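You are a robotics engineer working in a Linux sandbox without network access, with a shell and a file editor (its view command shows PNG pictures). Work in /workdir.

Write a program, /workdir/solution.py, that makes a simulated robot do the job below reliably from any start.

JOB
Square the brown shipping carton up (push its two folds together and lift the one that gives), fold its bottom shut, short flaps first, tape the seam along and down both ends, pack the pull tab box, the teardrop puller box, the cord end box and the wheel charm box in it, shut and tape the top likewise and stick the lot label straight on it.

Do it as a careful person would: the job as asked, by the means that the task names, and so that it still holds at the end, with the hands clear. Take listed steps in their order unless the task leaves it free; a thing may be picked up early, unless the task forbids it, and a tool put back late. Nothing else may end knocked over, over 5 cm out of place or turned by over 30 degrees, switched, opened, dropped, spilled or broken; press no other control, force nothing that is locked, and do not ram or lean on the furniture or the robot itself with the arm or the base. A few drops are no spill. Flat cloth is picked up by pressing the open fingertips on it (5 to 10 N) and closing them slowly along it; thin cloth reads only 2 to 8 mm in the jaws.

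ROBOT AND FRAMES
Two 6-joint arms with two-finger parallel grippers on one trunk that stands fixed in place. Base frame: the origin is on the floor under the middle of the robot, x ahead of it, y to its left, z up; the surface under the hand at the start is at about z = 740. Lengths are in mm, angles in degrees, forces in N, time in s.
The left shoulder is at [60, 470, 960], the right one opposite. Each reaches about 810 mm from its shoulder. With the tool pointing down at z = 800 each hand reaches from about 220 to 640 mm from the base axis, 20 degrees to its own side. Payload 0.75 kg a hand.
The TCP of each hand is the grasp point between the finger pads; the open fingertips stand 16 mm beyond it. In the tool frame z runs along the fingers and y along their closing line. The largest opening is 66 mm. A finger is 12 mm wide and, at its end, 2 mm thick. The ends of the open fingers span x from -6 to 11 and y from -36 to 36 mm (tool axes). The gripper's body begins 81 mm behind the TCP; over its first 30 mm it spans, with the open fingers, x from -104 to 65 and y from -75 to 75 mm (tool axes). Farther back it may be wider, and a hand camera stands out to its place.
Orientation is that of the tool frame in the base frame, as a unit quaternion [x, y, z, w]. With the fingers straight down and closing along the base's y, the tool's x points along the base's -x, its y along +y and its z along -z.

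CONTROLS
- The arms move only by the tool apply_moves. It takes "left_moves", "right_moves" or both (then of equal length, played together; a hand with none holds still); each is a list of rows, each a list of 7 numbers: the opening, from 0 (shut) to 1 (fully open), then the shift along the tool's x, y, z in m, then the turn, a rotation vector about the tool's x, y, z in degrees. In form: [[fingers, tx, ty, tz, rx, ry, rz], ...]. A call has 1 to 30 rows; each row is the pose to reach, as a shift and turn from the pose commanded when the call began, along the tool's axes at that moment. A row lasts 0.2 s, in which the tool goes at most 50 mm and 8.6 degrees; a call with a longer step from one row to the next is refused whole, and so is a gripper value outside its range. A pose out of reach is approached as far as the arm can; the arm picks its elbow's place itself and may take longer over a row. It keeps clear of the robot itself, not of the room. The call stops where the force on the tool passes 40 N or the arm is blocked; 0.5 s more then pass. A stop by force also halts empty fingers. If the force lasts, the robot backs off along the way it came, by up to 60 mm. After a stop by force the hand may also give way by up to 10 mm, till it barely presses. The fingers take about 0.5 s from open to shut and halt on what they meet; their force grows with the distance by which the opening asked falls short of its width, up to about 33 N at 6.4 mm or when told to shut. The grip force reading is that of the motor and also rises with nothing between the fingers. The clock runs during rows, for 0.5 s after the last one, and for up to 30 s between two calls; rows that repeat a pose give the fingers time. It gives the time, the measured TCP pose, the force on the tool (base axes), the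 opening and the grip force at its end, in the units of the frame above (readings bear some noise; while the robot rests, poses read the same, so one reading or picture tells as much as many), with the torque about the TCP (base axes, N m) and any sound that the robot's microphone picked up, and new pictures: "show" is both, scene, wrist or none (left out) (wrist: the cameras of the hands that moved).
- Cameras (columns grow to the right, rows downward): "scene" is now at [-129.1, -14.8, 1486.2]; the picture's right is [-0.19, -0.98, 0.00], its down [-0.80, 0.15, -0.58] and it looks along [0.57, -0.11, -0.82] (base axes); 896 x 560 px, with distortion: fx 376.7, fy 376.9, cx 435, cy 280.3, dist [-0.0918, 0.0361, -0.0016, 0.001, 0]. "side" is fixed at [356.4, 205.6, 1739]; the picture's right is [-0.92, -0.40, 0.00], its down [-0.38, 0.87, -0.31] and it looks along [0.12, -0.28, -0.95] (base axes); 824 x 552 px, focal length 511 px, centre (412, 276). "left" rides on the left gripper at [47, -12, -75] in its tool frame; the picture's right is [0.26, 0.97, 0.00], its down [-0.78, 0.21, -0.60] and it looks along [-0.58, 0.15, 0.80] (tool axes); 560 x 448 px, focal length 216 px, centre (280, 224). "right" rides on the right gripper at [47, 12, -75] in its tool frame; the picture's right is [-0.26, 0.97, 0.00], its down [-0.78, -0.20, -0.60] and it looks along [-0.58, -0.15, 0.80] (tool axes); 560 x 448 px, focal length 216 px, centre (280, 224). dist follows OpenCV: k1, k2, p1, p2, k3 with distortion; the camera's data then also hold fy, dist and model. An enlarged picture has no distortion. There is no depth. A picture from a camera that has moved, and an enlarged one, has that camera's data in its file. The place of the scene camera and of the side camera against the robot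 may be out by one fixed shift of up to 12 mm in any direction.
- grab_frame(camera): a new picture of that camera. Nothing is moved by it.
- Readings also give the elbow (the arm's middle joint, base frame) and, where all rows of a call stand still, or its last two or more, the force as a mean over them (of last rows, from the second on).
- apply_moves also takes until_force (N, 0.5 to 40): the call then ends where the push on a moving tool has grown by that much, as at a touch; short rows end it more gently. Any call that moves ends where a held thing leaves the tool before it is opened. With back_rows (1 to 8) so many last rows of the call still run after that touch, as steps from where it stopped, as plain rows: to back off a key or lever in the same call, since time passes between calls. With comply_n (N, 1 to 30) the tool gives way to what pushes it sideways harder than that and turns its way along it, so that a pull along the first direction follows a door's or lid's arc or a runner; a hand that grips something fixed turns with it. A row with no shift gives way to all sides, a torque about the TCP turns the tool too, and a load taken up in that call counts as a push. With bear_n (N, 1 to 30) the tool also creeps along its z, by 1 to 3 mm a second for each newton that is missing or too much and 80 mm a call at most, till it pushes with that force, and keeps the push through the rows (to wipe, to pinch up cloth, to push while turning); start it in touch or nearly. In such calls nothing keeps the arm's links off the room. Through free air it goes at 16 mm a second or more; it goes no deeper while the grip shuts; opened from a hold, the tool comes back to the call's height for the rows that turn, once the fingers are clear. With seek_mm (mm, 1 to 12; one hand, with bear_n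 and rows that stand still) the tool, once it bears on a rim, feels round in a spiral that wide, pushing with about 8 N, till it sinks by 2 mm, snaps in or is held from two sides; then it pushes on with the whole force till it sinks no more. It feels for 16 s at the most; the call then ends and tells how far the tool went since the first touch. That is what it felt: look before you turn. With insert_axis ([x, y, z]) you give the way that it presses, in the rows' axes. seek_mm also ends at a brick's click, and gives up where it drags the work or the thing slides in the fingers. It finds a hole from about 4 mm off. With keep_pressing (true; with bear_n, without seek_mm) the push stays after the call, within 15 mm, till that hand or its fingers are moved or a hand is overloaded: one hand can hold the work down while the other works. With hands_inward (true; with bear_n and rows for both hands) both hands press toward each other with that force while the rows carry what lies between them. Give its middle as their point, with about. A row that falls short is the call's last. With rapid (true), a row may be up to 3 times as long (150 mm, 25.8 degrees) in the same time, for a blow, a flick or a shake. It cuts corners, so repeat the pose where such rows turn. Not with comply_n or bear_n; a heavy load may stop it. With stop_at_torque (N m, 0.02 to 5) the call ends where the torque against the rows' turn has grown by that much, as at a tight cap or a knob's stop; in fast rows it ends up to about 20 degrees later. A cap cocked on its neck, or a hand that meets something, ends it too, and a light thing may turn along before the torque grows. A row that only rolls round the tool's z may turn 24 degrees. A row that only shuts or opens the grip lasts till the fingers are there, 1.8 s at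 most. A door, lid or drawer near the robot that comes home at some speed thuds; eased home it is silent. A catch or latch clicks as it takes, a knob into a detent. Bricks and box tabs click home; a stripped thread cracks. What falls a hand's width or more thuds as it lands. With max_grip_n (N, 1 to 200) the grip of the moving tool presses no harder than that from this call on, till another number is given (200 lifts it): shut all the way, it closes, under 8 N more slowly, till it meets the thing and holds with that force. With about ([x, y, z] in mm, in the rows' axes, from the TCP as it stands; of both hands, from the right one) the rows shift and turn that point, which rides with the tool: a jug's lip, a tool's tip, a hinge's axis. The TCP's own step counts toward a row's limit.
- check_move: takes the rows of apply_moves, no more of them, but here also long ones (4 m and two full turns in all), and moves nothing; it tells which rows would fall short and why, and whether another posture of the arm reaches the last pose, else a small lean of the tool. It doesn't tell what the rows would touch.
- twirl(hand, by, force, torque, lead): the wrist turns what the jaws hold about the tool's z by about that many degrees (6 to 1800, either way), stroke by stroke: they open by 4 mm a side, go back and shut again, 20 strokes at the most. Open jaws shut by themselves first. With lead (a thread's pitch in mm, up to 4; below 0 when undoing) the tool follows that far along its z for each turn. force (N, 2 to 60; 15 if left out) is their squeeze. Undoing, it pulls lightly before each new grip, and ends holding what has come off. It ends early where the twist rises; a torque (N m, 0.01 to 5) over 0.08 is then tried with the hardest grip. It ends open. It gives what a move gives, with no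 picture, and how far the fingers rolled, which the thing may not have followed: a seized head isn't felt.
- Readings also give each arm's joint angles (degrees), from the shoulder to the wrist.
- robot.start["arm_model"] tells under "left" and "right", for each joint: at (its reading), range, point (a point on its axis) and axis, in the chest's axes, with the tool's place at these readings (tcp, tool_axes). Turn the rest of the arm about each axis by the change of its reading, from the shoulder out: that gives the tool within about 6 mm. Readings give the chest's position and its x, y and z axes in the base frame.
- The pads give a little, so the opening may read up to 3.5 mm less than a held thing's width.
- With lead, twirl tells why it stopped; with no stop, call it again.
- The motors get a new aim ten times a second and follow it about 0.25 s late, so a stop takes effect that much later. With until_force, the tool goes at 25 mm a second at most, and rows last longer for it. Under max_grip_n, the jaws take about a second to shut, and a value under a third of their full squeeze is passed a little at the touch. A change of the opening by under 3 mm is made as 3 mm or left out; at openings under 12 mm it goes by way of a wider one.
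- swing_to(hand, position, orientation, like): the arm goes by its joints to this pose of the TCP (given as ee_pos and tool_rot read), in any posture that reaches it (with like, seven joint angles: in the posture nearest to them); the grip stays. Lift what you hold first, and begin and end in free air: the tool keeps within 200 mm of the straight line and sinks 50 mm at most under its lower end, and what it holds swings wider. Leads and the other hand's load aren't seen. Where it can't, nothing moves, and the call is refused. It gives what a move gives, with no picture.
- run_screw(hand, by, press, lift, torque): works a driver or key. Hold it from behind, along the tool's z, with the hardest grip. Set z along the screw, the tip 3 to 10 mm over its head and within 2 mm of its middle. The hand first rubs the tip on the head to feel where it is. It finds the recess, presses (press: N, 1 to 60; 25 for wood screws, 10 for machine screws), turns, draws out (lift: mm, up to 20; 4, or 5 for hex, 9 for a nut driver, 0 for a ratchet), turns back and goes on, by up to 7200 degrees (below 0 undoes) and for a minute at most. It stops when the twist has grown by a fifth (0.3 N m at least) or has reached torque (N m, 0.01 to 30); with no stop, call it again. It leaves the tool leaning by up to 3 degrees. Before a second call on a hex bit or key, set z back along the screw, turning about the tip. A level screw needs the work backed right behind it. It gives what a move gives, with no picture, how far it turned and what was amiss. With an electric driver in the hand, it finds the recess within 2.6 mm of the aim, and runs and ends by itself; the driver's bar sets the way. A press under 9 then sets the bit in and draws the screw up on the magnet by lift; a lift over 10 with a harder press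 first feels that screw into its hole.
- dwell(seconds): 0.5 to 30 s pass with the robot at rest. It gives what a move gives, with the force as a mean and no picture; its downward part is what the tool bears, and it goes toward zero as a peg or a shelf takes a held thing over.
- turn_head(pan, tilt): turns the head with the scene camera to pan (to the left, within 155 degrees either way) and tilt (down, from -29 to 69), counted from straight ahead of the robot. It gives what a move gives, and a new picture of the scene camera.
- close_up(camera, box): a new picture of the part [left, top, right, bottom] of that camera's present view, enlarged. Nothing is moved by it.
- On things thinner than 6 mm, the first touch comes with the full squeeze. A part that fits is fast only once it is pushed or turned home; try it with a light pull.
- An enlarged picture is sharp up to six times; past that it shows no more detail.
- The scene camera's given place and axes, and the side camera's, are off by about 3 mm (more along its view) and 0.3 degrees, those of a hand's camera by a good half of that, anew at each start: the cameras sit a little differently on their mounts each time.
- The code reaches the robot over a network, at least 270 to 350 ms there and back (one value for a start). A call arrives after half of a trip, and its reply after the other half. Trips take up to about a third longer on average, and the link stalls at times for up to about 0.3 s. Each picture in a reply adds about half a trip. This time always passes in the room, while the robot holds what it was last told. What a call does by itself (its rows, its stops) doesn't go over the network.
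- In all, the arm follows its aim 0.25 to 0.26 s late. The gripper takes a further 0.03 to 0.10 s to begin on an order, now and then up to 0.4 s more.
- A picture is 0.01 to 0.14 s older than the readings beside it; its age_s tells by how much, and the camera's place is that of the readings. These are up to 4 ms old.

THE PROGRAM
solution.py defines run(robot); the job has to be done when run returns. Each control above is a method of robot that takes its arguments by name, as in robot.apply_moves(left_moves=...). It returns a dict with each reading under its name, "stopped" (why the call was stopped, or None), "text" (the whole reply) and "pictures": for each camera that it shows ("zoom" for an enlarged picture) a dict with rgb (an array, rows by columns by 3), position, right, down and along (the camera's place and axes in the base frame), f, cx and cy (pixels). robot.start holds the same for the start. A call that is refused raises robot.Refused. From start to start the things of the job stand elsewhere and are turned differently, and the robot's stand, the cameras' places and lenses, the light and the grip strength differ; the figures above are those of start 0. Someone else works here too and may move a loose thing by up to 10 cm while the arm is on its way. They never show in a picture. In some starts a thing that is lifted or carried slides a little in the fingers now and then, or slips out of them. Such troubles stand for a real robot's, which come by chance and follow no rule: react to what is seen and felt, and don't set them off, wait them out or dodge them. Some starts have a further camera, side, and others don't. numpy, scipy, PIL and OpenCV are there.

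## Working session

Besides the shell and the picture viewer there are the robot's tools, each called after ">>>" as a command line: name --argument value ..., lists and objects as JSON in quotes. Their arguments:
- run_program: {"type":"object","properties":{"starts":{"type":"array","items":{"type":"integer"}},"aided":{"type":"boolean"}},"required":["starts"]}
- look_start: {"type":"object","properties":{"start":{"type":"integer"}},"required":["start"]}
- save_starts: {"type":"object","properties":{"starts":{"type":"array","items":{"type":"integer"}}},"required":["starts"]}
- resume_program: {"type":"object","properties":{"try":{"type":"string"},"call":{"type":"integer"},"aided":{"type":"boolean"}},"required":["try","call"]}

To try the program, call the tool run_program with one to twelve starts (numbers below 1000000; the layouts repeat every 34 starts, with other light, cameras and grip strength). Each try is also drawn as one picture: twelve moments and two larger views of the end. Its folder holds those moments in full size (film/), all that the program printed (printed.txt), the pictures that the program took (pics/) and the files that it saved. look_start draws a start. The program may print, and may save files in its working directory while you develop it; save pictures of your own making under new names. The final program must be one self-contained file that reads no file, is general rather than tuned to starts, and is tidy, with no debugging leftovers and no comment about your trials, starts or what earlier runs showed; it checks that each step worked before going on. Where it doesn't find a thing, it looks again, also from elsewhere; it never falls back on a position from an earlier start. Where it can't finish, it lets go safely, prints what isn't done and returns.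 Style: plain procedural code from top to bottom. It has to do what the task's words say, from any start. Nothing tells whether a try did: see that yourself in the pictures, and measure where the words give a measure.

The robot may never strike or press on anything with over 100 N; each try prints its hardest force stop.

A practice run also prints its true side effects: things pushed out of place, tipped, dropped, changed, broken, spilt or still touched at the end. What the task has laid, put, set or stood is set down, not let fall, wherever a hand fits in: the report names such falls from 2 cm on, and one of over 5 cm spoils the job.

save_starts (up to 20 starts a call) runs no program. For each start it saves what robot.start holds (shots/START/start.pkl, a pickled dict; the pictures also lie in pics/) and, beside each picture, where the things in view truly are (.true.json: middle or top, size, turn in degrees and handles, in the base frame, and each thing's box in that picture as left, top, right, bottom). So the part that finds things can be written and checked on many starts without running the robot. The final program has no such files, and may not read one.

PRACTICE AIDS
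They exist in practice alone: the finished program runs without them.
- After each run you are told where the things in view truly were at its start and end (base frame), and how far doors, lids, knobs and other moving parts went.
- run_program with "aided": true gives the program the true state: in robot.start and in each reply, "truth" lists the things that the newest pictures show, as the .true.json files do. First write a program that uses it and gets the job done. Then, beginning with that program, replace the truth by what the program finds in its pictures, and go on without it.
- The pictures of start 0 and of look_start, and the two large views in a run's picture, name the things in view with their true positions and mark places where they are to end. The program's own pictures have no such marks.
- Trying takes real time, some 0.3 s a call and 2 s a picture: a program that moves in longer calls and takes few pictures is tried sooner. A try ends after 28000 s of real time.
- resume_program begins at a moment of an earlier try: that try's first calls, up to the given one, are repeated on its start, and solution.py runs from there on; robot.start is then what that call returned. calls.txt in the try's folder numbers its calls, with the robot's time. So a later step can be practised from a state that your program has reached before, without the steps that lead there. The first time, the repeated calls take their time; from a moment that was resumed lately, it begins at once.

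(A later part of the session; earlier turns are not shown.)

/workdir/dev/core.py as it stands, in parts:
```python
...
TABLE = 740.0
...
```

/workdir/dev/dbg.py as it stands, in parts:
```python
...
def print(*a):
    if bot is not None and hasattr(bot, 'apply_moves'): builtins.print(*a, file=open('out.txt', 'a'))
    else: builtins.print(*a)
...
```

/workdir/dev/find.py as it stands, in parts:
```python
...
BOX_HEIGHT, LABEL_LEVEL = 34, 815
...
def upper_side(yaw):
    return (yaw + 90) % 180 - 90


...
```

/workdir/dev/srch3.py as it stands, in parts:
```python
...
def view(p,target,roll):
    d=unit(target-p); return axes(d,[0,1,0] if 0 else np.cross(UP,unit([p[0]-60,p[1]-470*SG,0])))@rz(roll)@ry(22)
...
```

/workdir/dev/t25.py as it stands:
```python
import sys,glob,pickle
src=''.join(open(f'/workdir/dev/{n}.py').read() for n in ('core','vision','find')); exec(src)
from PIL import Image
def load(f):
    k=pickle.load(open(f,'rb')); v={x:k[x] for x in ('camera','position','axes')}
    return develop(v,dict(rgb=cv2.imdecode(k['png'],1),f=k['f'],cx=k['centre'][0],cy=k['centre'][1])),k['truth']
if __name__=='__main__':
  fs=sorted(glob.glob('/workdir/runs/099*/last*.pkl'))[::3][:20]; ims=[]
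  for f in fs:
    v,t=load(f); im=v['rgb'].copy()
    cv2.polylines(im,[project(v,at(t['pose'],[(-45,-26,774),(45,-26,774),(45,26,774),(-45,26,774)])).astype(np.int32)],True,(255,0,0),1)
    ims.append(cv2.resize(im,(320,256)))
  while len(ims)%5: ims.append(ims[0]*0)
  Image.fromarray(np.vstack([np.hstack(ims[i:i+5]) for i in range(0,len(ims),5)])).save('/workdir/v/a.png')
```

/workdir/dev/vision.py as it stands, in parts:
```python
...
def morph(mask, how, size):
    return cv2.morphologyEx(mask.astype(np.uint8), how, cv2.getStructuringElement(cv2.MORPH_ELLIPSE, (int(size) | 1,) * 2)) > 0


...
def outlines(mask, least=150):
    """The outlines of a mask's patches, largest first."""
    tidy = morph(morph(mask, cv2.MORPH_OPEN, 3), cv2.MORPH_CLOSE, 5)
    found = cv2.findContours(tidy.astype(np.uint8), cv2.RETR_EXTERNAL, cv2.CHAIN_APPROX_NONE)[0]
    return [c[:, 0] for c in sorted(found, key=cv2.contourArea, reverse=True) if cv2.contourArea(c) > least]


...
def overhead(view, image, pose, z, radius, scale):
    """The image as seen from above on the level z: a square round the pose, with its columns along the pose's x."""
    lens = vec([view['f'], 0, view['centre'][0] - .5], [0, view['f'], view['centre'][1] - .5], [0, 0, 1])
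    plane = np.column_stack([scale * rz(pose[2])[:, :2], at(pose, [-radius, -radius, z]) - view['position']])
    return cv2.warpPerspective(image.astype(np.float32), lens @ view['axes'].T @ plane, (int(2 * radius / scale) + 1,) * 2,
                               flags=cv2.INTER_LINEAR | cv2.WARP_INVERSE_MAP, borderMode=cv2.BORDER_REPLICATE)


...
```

View /workdir/v/a.png

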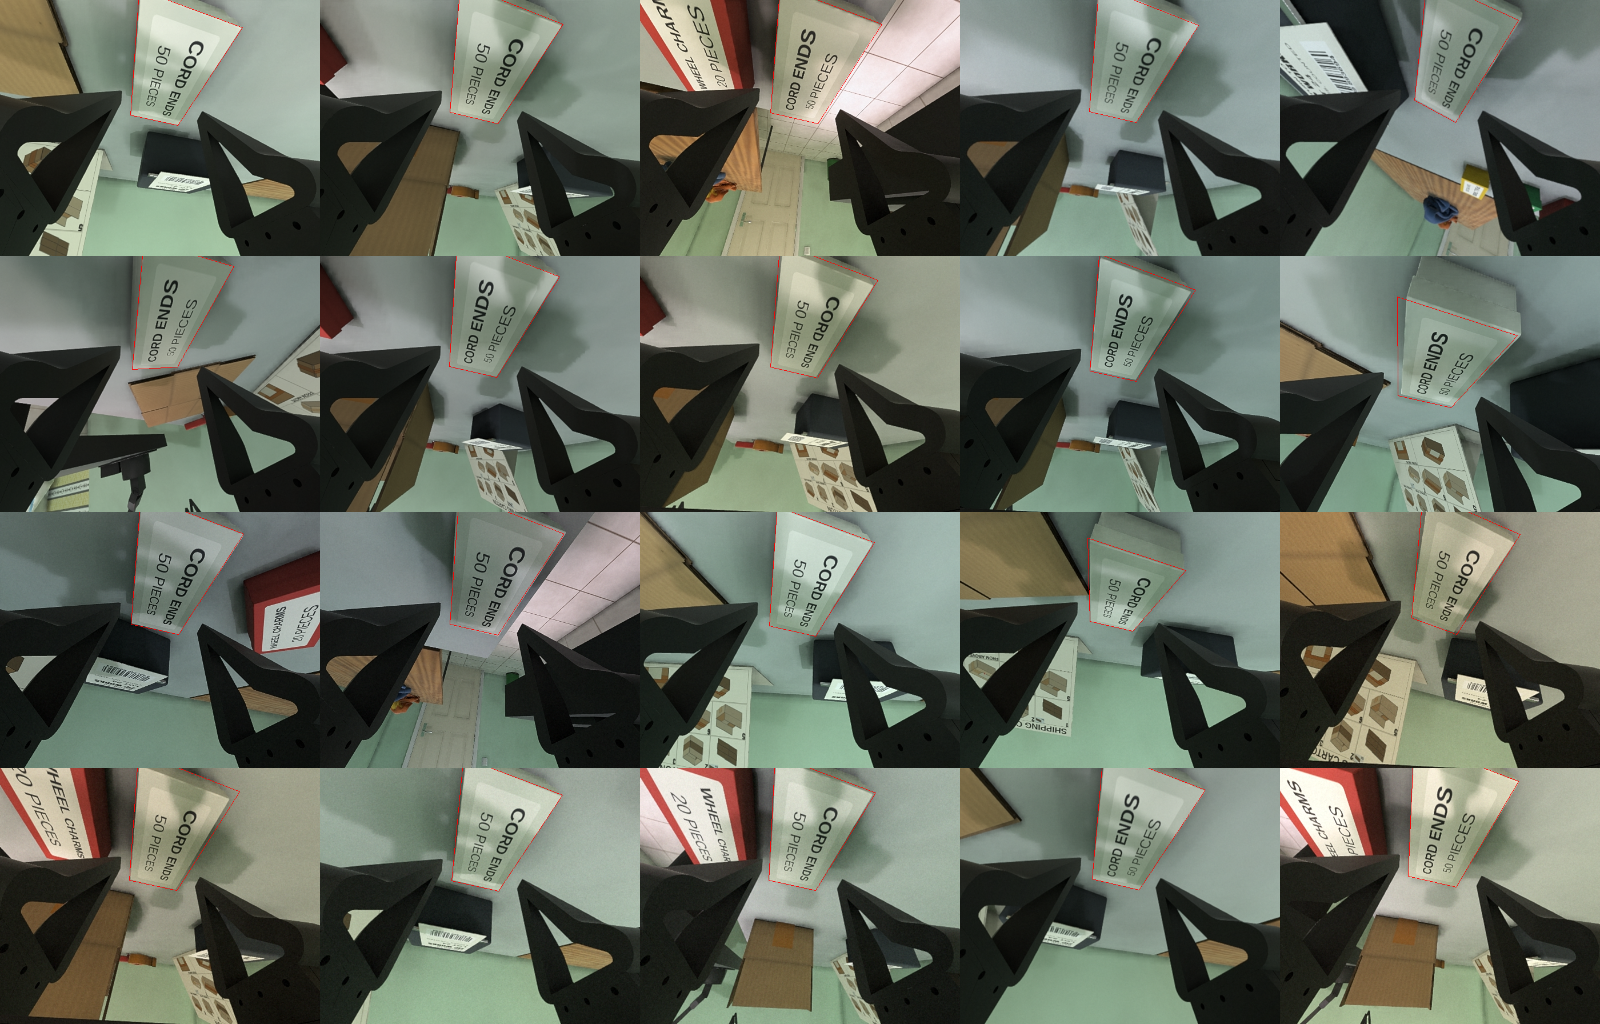

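```bash
cd /workdir && cat > dev/t26.py <<'E'
exec(open('/workdir/dev/t25.py').read().split("if __name__")[0])
def spot_print(view, near, dbg=None):
    light = overhead(view, view['light'], near, TABLE + BOX_HEIGHT, 70, .5)
    paper = cv2.morphologyEx(light, cv2.MORPH_CLOSE, np.ones((9, 9)))
    count, parts, sizes, _ = cv2.connectedComponentsWithStats((light < .72 * paper).astype(np.uint8))
    letters = ((sizes[:, 2:4].max(1) < 60) & (sizes[:, 2:4].min(1) > 1))[parts]
    blob = morph(letters, cv2.MORPH_CLOSE, 23)
    if dbg is not None: dbg.append(np.dstack([light,light,np.where(blob,255,light)]).clip(0,255).astype(np.uint8))
    out=[]
    for line in outlines(blob):
        centre, sides, yaw = cv2.minAreaRect(line / np.float32(2) - 70)
        out.append(np.round([*centre,upper_side(yaw+90*(sides[0]<sides[1])),max(sides),min(sides)],1).tolist())
    return out
fs=sorted(glob.glob('/workdir/runs/099*/last*.pkl'))[::2]; ims=[]
for f in fs:
    v,t=load(f); print(f[-22:],spot_print(v,t['pose'],ims)[:2])
ims=[cv2.resize(i,(200,200)) for i in ims]
while len(ims)%8: ims.append(ims[0]*0)
Image.fromarray(np.vstack([np.hstack(ims[i:i+8]) for i in range(0,len(ims),8)])).save('/workdir/v/a.png')
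E
python3 dev/t26.py
```

```text
Traceback (most recent call last):
  File "/workdir/dev/t26.py", line 16, in <module>
    v,t=load(f); print(f[-22:],spot_print(v,t['pose'],ims)[:2])
                               ~~~~~~~~~~^^^^^^^^^^^^^^^^^
  File "/workdir/dev/t26.py", line 11, in spot_print
    centre, sides, yaw = cv2.minAreaRect(line / np.float32(2) - 70)
                         ~~~~~~~~~~~~~~~^^^^^^^^^^^^^^^^^^^^^^^^^^^
cv2.error: OpenCV(4.12.0) /io/opencv/modules/imgproc/src/convhull.cpp:143: error: (-215:Assertion failed) total >= 0 && (depth == CV_32F || depth == CV_32S) in function 'convexHull'
```

View /workdir/v/a.png

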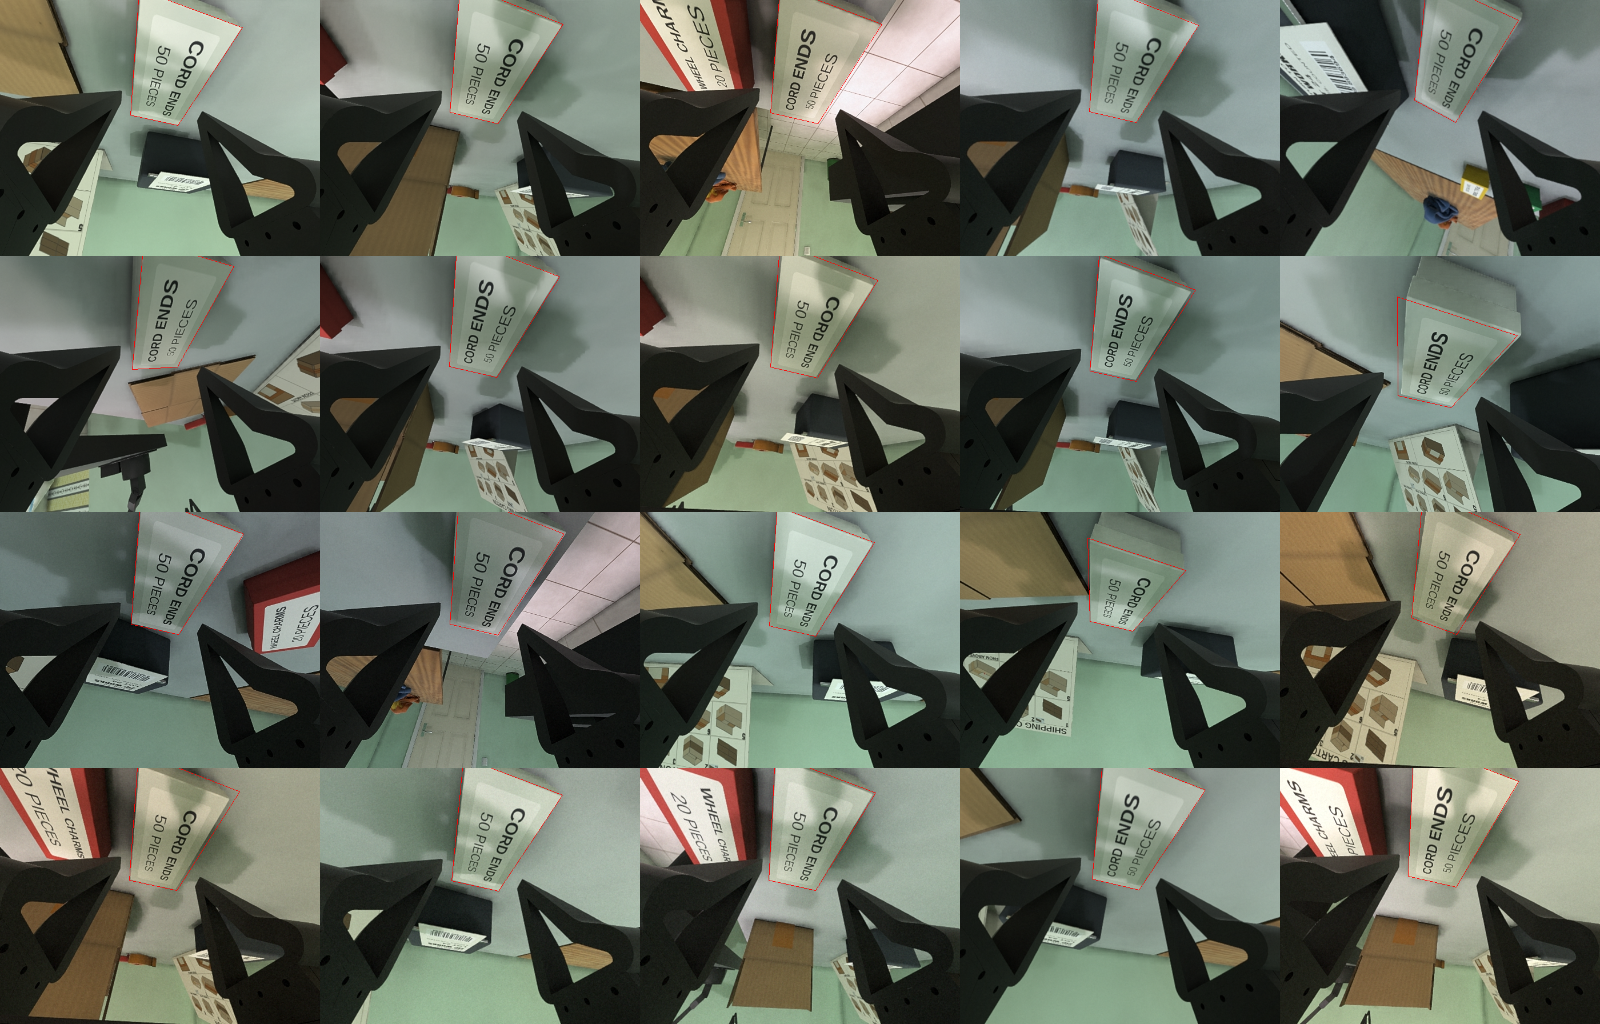

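```bash
cd /workdir && sed -i 's|line / np.float32(2) - 70|np.float32(line / 2 - 70)|' dev/t26.py && python3 dev/t26.py | cut -c1-120
```

```text
99_start50/last188.pkl [[-0.2, 0.0, 0.0, 66.5, 25.0], [53.6, -50.7, -29.7, 19.0, 4.4]]
99_start50/last216.pkl [[-0.2, 0.2, 0.0, 66.5, 24.5], [60.4, -52.9, -35.4, 27.9, 6.2]]
99_start51/last171.pkl [[0.3, -0.0, -0.8, 65.5, 24.8], [58.6, -12.8, -42.3, 36.7, 6.3]]
99_start51/last945.pkl [[0.5, 0.2, 0.0, 66.0, 24.5], [-2.0, -67.0, 0.0, 49.0, 6.0]]
9_start53/last1008.pkl [[-1.0, -1.0, 0.0, 66.0, 25.0], [62.8, -53.7, -37.2, 22.8, 6.1]]
99_start53/last248.pkl [[-0.5, 7.0, 0.0, 65.0, 10.0], [-9.3, -7.5, 1.2, 31.5, 9.4]]
99_start53/last324.pkl [[-2.2, 0.8, 0.0, 65.5, 24.5], [37.9, 66.3, 42.0, 17.8, 6.1]]
99_start55/last222.pkl [[0.2, 0.5, 0.0, 66.5, 25.0], [41.2, -52.1, -36.9, 14.3, 4.5]]
99_start55/last247.pkl [[0.2, 0.0, 0.0, 66.5, 25.0], [68.2, -3.8, -78.0, 52.0, 8.2]]
99_start55/last949.pkl [[-0.2, 0.0, 0.0, 66.5, 25.0], [62.5, -52.5, -37.1, 23.5, 6.1]]
9_start56/last1026.pkl [[-6.9, 3.8, -0.8, 64.5, 24.3], [55.0, -52.6, -33.7, 18.3, 4.3]]
9_start56/last1070.pkl [[-7.1, 4.3, -1.0, 64.1, 24.4], [54.9, -52.3, -33.7, 17.9, 4.3]]
9_start57/last1270.pkl [[-0.5, 0.0, 0.0, 64.0, 24.0], [60.5, -52.8, -35.7, 27.9, 6.2]]
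99_start57/last277.pkl [[-2.0, 2.8, 0.0, 64.0, 24.5]]
99_start58/last120.pkl [[-0.2, 0.0, 0.0, 66.5, 25.0], [61.3, -54.8, -38.5, 27.0, 6.0]]
99_start58/last145.pkl [[-0.2, 0.2, 0.0, 66.5, 25.5], [62.0, -54.2, -36.9, 24.6, 6.1]]
99_start58/last889.pkl [[0.0, 7.0, 0.6, 69.0, 10.6], [-0.3, -8.5, 0.6, 52.5, 10.5]]
9_start59/last1091.pkl [[-0.3, -0.5, 0.0, 65.5, 25.0], [-3.8, -68.2, 0.0, 49.5, 3.5]]
99_start59/last230.pkl [[0.0, -0.5, 0.0, 66.0, 25.0], [55.1, -55.2, -31.0, 18.7, 4.5]]
99_start59/last340.pkl [[-9.9, -0.7, -0.8, 46.5, 24.9], [-63.6, -18.4, 2.4, 13.0, 6.7]]
99_start59/last406.pkl [[-3.0, -0.2, 0.0, 59.0, 24.5], [-64.1, -16.4, 4.1, 12.5, 11.1]]
99_start60/last186.pkl [[-0.4, -0.9, -2.9, 63.1, 24.0], [44.9, 64.9, 40.8, 22.8, 6.3]]
99_start60/last913.pkl [[1.8, -1.0, 0.5, 62.5, 23.6], [2.0, -67.8, 0.0, 55.0, 4.5]]
99_start60/last935.pkl [[1.2, -0.8, 1.4, 63.0, 23.6], [2.5, -67.8, 0.0, 55.0, 4.5]]
99_start61/last215.pkl [[-0.8, 0.5, 0.0, 65.5, 25.0], [61.3, -52.8, -35.1, 25.4, 5.8]]
99_start61/last970.pkl [[0.5, 0.5, 0.0, 66.0, 25.0], [2.5, -65.2, 0.0, 51.0, 9.5]]
99_start61/last998.pkl [[0.8, 7.8, 0.0, 66.5, 10.5], [1.8, -65.5, 0.0, 47.5, 9.0]]
99_start62/last202.pkl [[-0.2, 0.5, -0.6, 66.6, 24.8], [61.8, -55.2, -37.4, 25.6, 6.4]]
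99_start62/last252.pkl [[-0.5, -7.8, 0.5, 66.0, 8.8], [-7.5, 8.8, 0.0, 36.0, 7.5]]
9_start63/last1092.pkl [[0.3, 0.2, -0.7, 67.5, 25.3], [54.4, -53.2, -33.7, 18.3, 4.3]]
99_start63/last228.pkl [[0.4, 0.7, 0.5, 65.0, 24.9], [53.6, -51.9, -33.7, 21.9, 4.7]]
99_start63/last304.pkl [[0.0, 0.5, 0.0, 65.0, 25.0], [54.2, -54.5, -35.0, 20.8, 4.7]]
```

```bash
cd /workdir && wc -l dev/core.py dev/vision.py dev/find.py dev/prep.py dev/steps.py dev/m2.py dev/dbg.py && cat b.sh && cat dev/core.py
```

```text
   367 dev/core.py
   173 dev/vision.py
   271 dev/find.py
   502 dev/prep.py
   692 dev/steps.py
    53 dev/m2.py
   170 dev/dbg.py
  2228 total
#!/bin/bash
# b.sh files... : build solution.py from core + dbg + given dev files
cd /workdir; f=""; for x in "$@"; do f="$f dev/$x.py"; done; cat dev/core.py dev/dbg.py $f > solution.py; python3 -m py_compile solution.py
import re
from functools import partial

import numpy as np
import cv2
from scipy.spatial.transform import Rotation

HANDS = ('left', 'right')
JOINTS = [0, 1, 3, 4, 5, 6]
TABLE = 740.0
FULL_STRETCH = 592

# Joint servos: stiffness (N m / rad), droop under the arm's weight (deg / N m), friction band (deg).
STIFFNESS = np.array([65, 265, 230, 10, 37, 10.0])
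DROOP = np.array([0, .11, .11, .35, .15, 0])
FRICTION = np.array([.13, .25, .48, .2, .25, .24])
FRICTION_PER_LOAD = np.array([0, .055, 0, .1, .1, 0])

bot = None
arm = {}
latest = {}


class Trouble(Exception):
    """A step did not go as planned."""


# ---------------------------------------------------------------- geometry

def vec(*a):
    return np.array(a if len(a) > 1 else a[0], float)


def unit(v):
    return vec(v) / np.linalg.norm(v)


def rot(v):
    return Rotation.from_rotvec(np.radians(vec(v))).as_matrix()


def rotvec(R):
    return np.degrees(Rotation.from_matrix(R).as_rotvec())


def rx(a):
    return rot([a, 0, 0])


def ry(a):
    return rot([0, a, 0])


def rz(a):
    return vec([cosd(a), -sind(a), 0], [sind(a), cosd(a), 0], [0, 0, 1])


def axes(z, y):
    """Tool orientation with the fingers along z and the closing line nearest to y."""
    z = unit(z)
    y = unit(vec(y) - z * (vec(y) @ z))
    return np.column_stack([np.cross(y, z), y, z])


def between(start, goal, f):
    return vec(start) + (vec(goal) - start) * f


def sind(a):
    return np.sin(np.radians(a))


def cosd(a):
    return np.cos(np.radians(a))


DOWN = axes([0, 0, -1], [0, 1, 0])
UP = vec(0, 0, 1)


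# ---------------------------------------------------------------- arms

def forward(h, q):
    """Tool place, tool axes, and the joints' points and axes at these true joint angles."""
    a = arm[h]
    R, t, points, lines = np.eye(3), a['chest'].copy(), [], []
    for c, u, K, angle in zip(a['points'], a['axes'], a['cross'], np.radians(q - a['zero'])):
        points.append(R @ c + t)
        lines.append(R @ u)
        Q = np.eye(3) + np.sin(angle) * K + (1 - np.cos(angle)) * K @ K
        t = t + R @ (c - Q @ c)
        R = R @ Q
    return R @ a['tcp'] + t, R @ a['tool'], vec(points), vec(lines)


def joint_step(state, p, R):
    """Joint change (deg) that takes the arm from this state toward a pose, and how far off it is."""
    p0, R0, points, lines = state
    miss = np.r_[p - p0, np.radians(rotvec(R @ R0.T)) * 200]
    J = np.vstack([np.cross(lines, p0 - points).T, lines.T * 200])
    return np.degrees(J.T @ np.linalg.solve(J @ J.T + 30 * np.eye(6), miss)), np.linalg.norm(miss)


def inverse(h, p, R, q):
    for _ in range(25):
        step, miss = joint_step(forward(h, q), p, R)
        if miss < .1:
            break
        q = np.clip(q + step * min(1, 15 / np.abs(step).max()), *arm[h]['range'])
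    return q, miss


def posture(h, p, R):
    """Joint angles for a tool pose, with the wrist bent the usual way."""
    wrist = p - 200 * R[:, 2] - arm[h]['shoulder']
    waist = np.degrees(np.arctan2(wrist[1], wrist[0])) * arm[h]['axes'][0][2]
    found = [inverse(h, p, R, vec(waist, 15, 90, forearm, 60, roll)) for forearm in (0, -100, 100) for roll in (0, -120, 120)]
    return min(found, key=lambda f: max(f[1], .5) + 5 * (f[0][4] < 0))[0]


def weight_torque(p, R, points, lines):
    torque = np.cross(lines, p - 120 * R[:, 2] - points)[:, 2] * .012
    torque[:3] += np.cross(lines, (points[2] + points[4]) / 2 - points)[:3, 2] * .01
    torque[1] += np.cross(lines[1], points[2] - points[1])[2] * .008
    return torque


def command_for(h, p, R, push):
    """The pose to command so that the soft arm gets to (p, R) and pushes there with that force."""
    a = arm[h]
    q, _ = inverse(h, p, R, a['q'])
    a['side'] = np.clip(a['side'] + (q - a['q']) / .08, -1, 1)
    a['trim'] *= np.exp(-np.abs(q - a['q']).max() / 40)
    a['q'] = q
    p0, R0, points, lines = forward(h, q)
    weight = weight_torque(p0, R0, points, lines)
    torque = np.cross(lines, p0 + R0 @ a['contact'] - points) @ push / 1000
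    torque += np.cross(lines, p0 + R0 @ a['load_at'] - points)[:, 2] * a['load'] / 1000
    lead = DROOP * weight + a['side'] * (FRICTION + FRICTION_PER_LOAD * np.abs(weight))
    p1, R1, _, _ = forward(h, q - a['offset'] + lead + a['trim'] + np.degrees(torque / STIFFNESS))
    p, R = p + p1 - p0 - a['shift'], R1 @ R0.T @ R
    stretch = p - 200 * R[:, 2] - a['shoulder']
    return p - stretch * max(0, 1 - FULL_STRETCH / np.linalg.norm(stretch)), R


def take_readings(reply):
    """Notes a reply; the hands' poses are corrected by the joints' offsets and the arm's shift."""
    latest.clear()
    latest.update(reply)
    for h in HANDS:
        a = arm[h]
        a['read'] = vec(reply[h + '_ee_pos']), Rotation.from_quat(reply[h + '_tool_rot']).as_matrix()
        q = vec(reply[h + '_joint angles'])[JOINTS]
        (p0, R0, _, _), (p1, R1, _, _) = forward(h, q), forward(h, q + a['offset'])
        a.update(at=a['read'][0] + p1 - p0 + a['shift'], facing=R1 @ R0.T @ a['read'][1], angles=q + a['offset'],
                 force=vec(reply[h + '_wrist_force']), width=reply[h + '_gripper_width'])
    return reply


def adopt(h):
    """Plan on from where the hand is read to be."""
    a = arm[h]
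    a.update(p=a['at'].copy(), R=a['facing'].copy(), q=a['angles'].copy(), push=np.zeros(3),
             side=np.zeros(6), trim=np.zeros(6))


def restart(h):
    """Commands the pose where the hand is, so that the commanded pose is known again."""
    a = arm[h]
    adopt(h)
    p, R = command_for(h, a['p'], a['R'], a['push'])
    try:
        take_readings(bot.swing_to(hand=h, position=p.tolist(), orientation=Rotation.from_matrix(R).as_quat().tolist(),
                                   like=list(map(float, latest[h + '_joint angles']))))
        a['sent'] = a['read'] if latest['stopped'] else (p, R)
    except bot.Refused:
        a['sent'] = a['read']


def start_arms(robot):
    global bot
    bot = robot
    for h in HANDS:
        m = robot.start['arm_model'][h]
        pick = lambda key: vec([m[key][j] for j in JOINTS])
        lines = vec([unit(u) for u in pick('axis')])
        arm[h] = dict(chest=vec(robot.start['chest position']), points=pick('point'), axes=lines, zero=pick('at'),
                      cross=[np.cross(np.eye(3), u) for u in lines], range=pick('range').T, tcp=vec(m['tcp']),
                      tool=vec(m['tool_axes']).T, contact=vec(2.5, 0, 16), load=0.0, load_at=np.zeros(3),
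                      offset=np.zeros(6), shift=np.zeros(3), holds=None, g=min(1.0, robot.start[h + '_gripper_width'] / 66))
        arm[h]['shoulder'] = arm[h]['chest'] + arm[h]['points'][1]
    take_readings(robot.start)


def to(p=None, R=None, g=None, push=None):
    """A way point: place of the hand's contact point, orientation, opening and push. None keeps each as it is."""
    return p, R, g, push


def via(h, p, R, g=None):
    """Way points for a straight line on which the wrist's joints turn evenly."""
    a = arm[h]
    start, turn = aim(h), posture(h, vec(p) - R @ a['contact'], R) - a['q']
    parts, ways = int(max(np.abs(turn).max() / 15, np.linalg.norm(p - start) / 45)) + 1, []
    for f in np.arange(1, parts) / parts:
        q = a['q'] + turn * f
        for _ in range(5):
            place, facing, points, lines = forward(h, q)
            place = place + facing @ a['contact']
            q[:3] += np.degrees(np.linalg.solve(np.cross(lines[:3], place - points[:3]).T, between(start, p, f) - place)).clip(-15, 15)
            q[2] = max(q[2], 45)
        ways.append(to(place, facing, g))
    return ways + [to(p, R, g)]


def aim(h):
    """Where the hand's contact point is meant to be."""
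    return arm[h]['p'] + arm[h]['R'] @ arm[h]['contact']


def point(h):
    """Where the hand's contact point is read to be."""
    return arm[h]['at'] + arm[h]['facing'] @ arm[h]['contact']


def rows_needed(h, start, end):
    """The rows that a step takes. A stretched arm goes slowly, or its joints' friction would read as a collision."""
    was, now = (np.linalg.norm(pose[0] - 200 * pose[1][:, 2] - arm[h]['shoulder']) for pose in (start, end))
    return max(np.linalg.norm(end[0] - start[0]) / 48, np.linalg.norm(rotvec(start[1].T @ end[1])) / 8.4,
               abs(was - now) / np.interp(max(was, now), [490, 525, 550, 563, 580], [50, 20, 7, 3, 2]))


def send(rows, again=3, **options):
    """Plays rows of commanded poses, {hand: [(p, R, g)]}. It goes on after a stop that only a flap or a stretched arm causes."""
    fine = {h: [] for h in rows}
    before = {h: arm[h]['sent'] for h in rows}
    for i in range(len(next(iter(rows.values())))):
        parts = int(max(rows_needed(h, before[h], rows[h][i]) for h in rows)) + 1
        for h in rows:
            (p0, R0), (p, R, g) = before[h], rows[h][i]
            fine[h] += [(p0 + (p - p0) * k / parts, R0 @ rot(rotvec(R0.T @ R) * k / parts), g) for k in range(1, parts + 1)]
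            before[h] = p, R
    count = len(next(iter(fine.values())))
    for i in range(0, count, 30):
        moves = {}
        for h in fine:
            p0, R0 = arm[h]['sent']
            moves[h + '_moves'] = [list(map(float, np.r_[g, R0.T @ (p - p0) / 1000, rotvec(R0.T @ R)]))
                                   for p, R, g in fine[h][i:i + 30]]
            arm[h]['sent'] = fine[h][min(i + 30, count) - 1][:2]
        why = take_readings(bot.apply_moves(**moves, **options))['stopped']
        if not why and 'out of reach' not in latest['text']:
            continue
        plans = {h: dict(arm[h]) for h in HANDS}
        for h in HANDS:
            restart(h)
        stop = re.search(r'row (\d+) \((\w+) hand', why or '')
        require(stop, why or 'a pose was out of reach')
        a = arm[stop.group(2)]
        if 'left the tool' in why and a['holds']:
            lost = a['holds']
            a.update(holds=None, load=0.0)
            raise Trouble(f'the {lost} slipped out of the hand')
        require(again and ('left the tool' in why or re.search('limit at 4[01] N', why) and a['angles'][2] < 80), why)
        done = i + int(stop.group(1)) - 1
        rest = {h: fine[h][done:] if h in fine else [plans[h]['sent'] + (plans[h]['g'],)] * (count - done) for h in HANDS}
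        for h in HANDS:
            arm[h].update({key: plans[h][key] for key in ('p', 'R', 'q', 'push', 'side', 'trim')})
        return send(rest, again - 1, **options)


def move(left=None, right=None, step=35, turn=7, **options):
    """Takes the hands through their way points, leg by leg together; step and turn are per row."""
    ways = {h: w if isinstance(w, list) else [w] for h, w in zip(HANDS, (left, right)) if w is not None}
    rows = {h: [] for h in ways}
    for i in range(max(map(len, ways.values()))):
        legs, count = {}, 1
        for h in ways:
            a = arm[h]
            p, R, g, push = ways[h][i] if i < len(ways[h]) else to()
            shift = np.zeros(3) if p is None else vec(p) - aim(h)
            spin = np.zeros(3) if R is None else rotvec(a['R'].T @ R)
            more = np.zeros(3) if push is None else vec(push) - a['push']
            a['g'] = a['g'] if g is None else g
            legs[h] = aim(h), shift, a['R'], spin, a['push'], more
            count = max(count, np.linalg.norm(shift) / step, np.linalg.norm(spin) / turn, np.linalg.norm(more) / 4)
        count = int(np.ceil(count - 1e-6))
        for h, (p, shift, R, spin, push, more) in legs.items():
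            a = arm[h]
            for f in np.arange(1, count + 1) / count:
                a['R'] = R @ rot(spin * f)
                a['p'] = p + shift * f - a['R'] @ a['contact']
                a['push'] = push + more * f
                rows[h].append(command_for(h, a['p'], a['R'], a['push']) + (a['g'],))
    return send(rows, **options)


def go(h, ways, **options):
    return move(**{h: ways}, **options)


def settle(*hands, within=1.0, tries=3):
    """Trims the commands of free hands until the readings agree with the plan."""
    for _ in range(tries):
        off = [h for h in hands if np.linalg.norm(point(h) - aim(h)) > within]
        if not off:
            break
        for h in off:
            a = arm[h]
            p, R, points, lines = forward(h, a['angles'])
            miss, _ = joint_step((a['at'], a['facing'], points, lines), a['p'], a['R'])
            way = np.where(np.abs(miss) > .05, np.sign(miss), a['side'])
            a['trim'] += np.clip(miss * np.where(way * a['side'] > .5, 1, .4), -3, 3)
            a['side'] = way
        move(**{h: [to(), to()] for h in off})


def give(h, direction):
    """Millimetres that the hand's contact point yields per newton along a direction."""
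    p, R, points, lines = forward(h, arm[h]['q'])
    lever = np.cross(lines, p + R @ arm[h]['contact'] - points) @ direction
    return np.sum(lever ** 2 / STIFFNESS) / 1000


def feel(ways, reach=40, hold=3, firm=4.5):
    """Steps the hands on, {hand: direction}, until each meets something; it then rests there with a light push."""
    todo, gone, free = list(ways), dict.fromkeys(ways, 0), {}
    while todo and min(gone[h] for h in todo) < reach:
        steps = {h: np.clip(6 * give(h, ways[h]), 3, 8) for h in todo}
        move(**{h: to(aim(h) + steps[h] * ways[h]) for h in todo}, step=8)
        for h in list(todo):
            gone[h] += steps[h]
            force = -arm[h]['force'] @ ways[h]
            free[h] = min(free.get(h, 7), force) if h in free else np.clip(force, 2, 7)
            short = lag(h) @ ways[h]
            if force > max(free[h], 2) + firm and short > 0:
                todo.remove(h)
                arm[h]['p'] = arm[h]['p'] - short * ways[h]
                arm[h]['q'] = inverse(h, arm[h]['p'], arm[h]['R'], arm[h]['q'])[0]
                arm[h]['push'] = hold * ways[h]
    move(**{h: to() for h in ways})
    return not todo


def require(condition, otherwise):
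    if not condition:
        raise Trouble(otherwise)


def lag(h):
    """How far the hand's contact point is held back from its aim."""
    return aim(h) - point(h)


def bear(h):
    """Moves a pushing hand's aim to where the surface is felt, so that the whole push arrives. Gives that shift."""
    way, start = unit(arm[h]['push']), aim(h)
    for _ in range(3):
        short = lag(h) @ way
        if abs(short) < 2.5:
            break
        go(h, [to(aim(h) - way * np.clip(short, -12, 12)), to()], step=6)
    return aim(h) - start


def heard(sound):
    return re.search(rf'heard:.*\b{sound}\b', latest['text']) is not None
```

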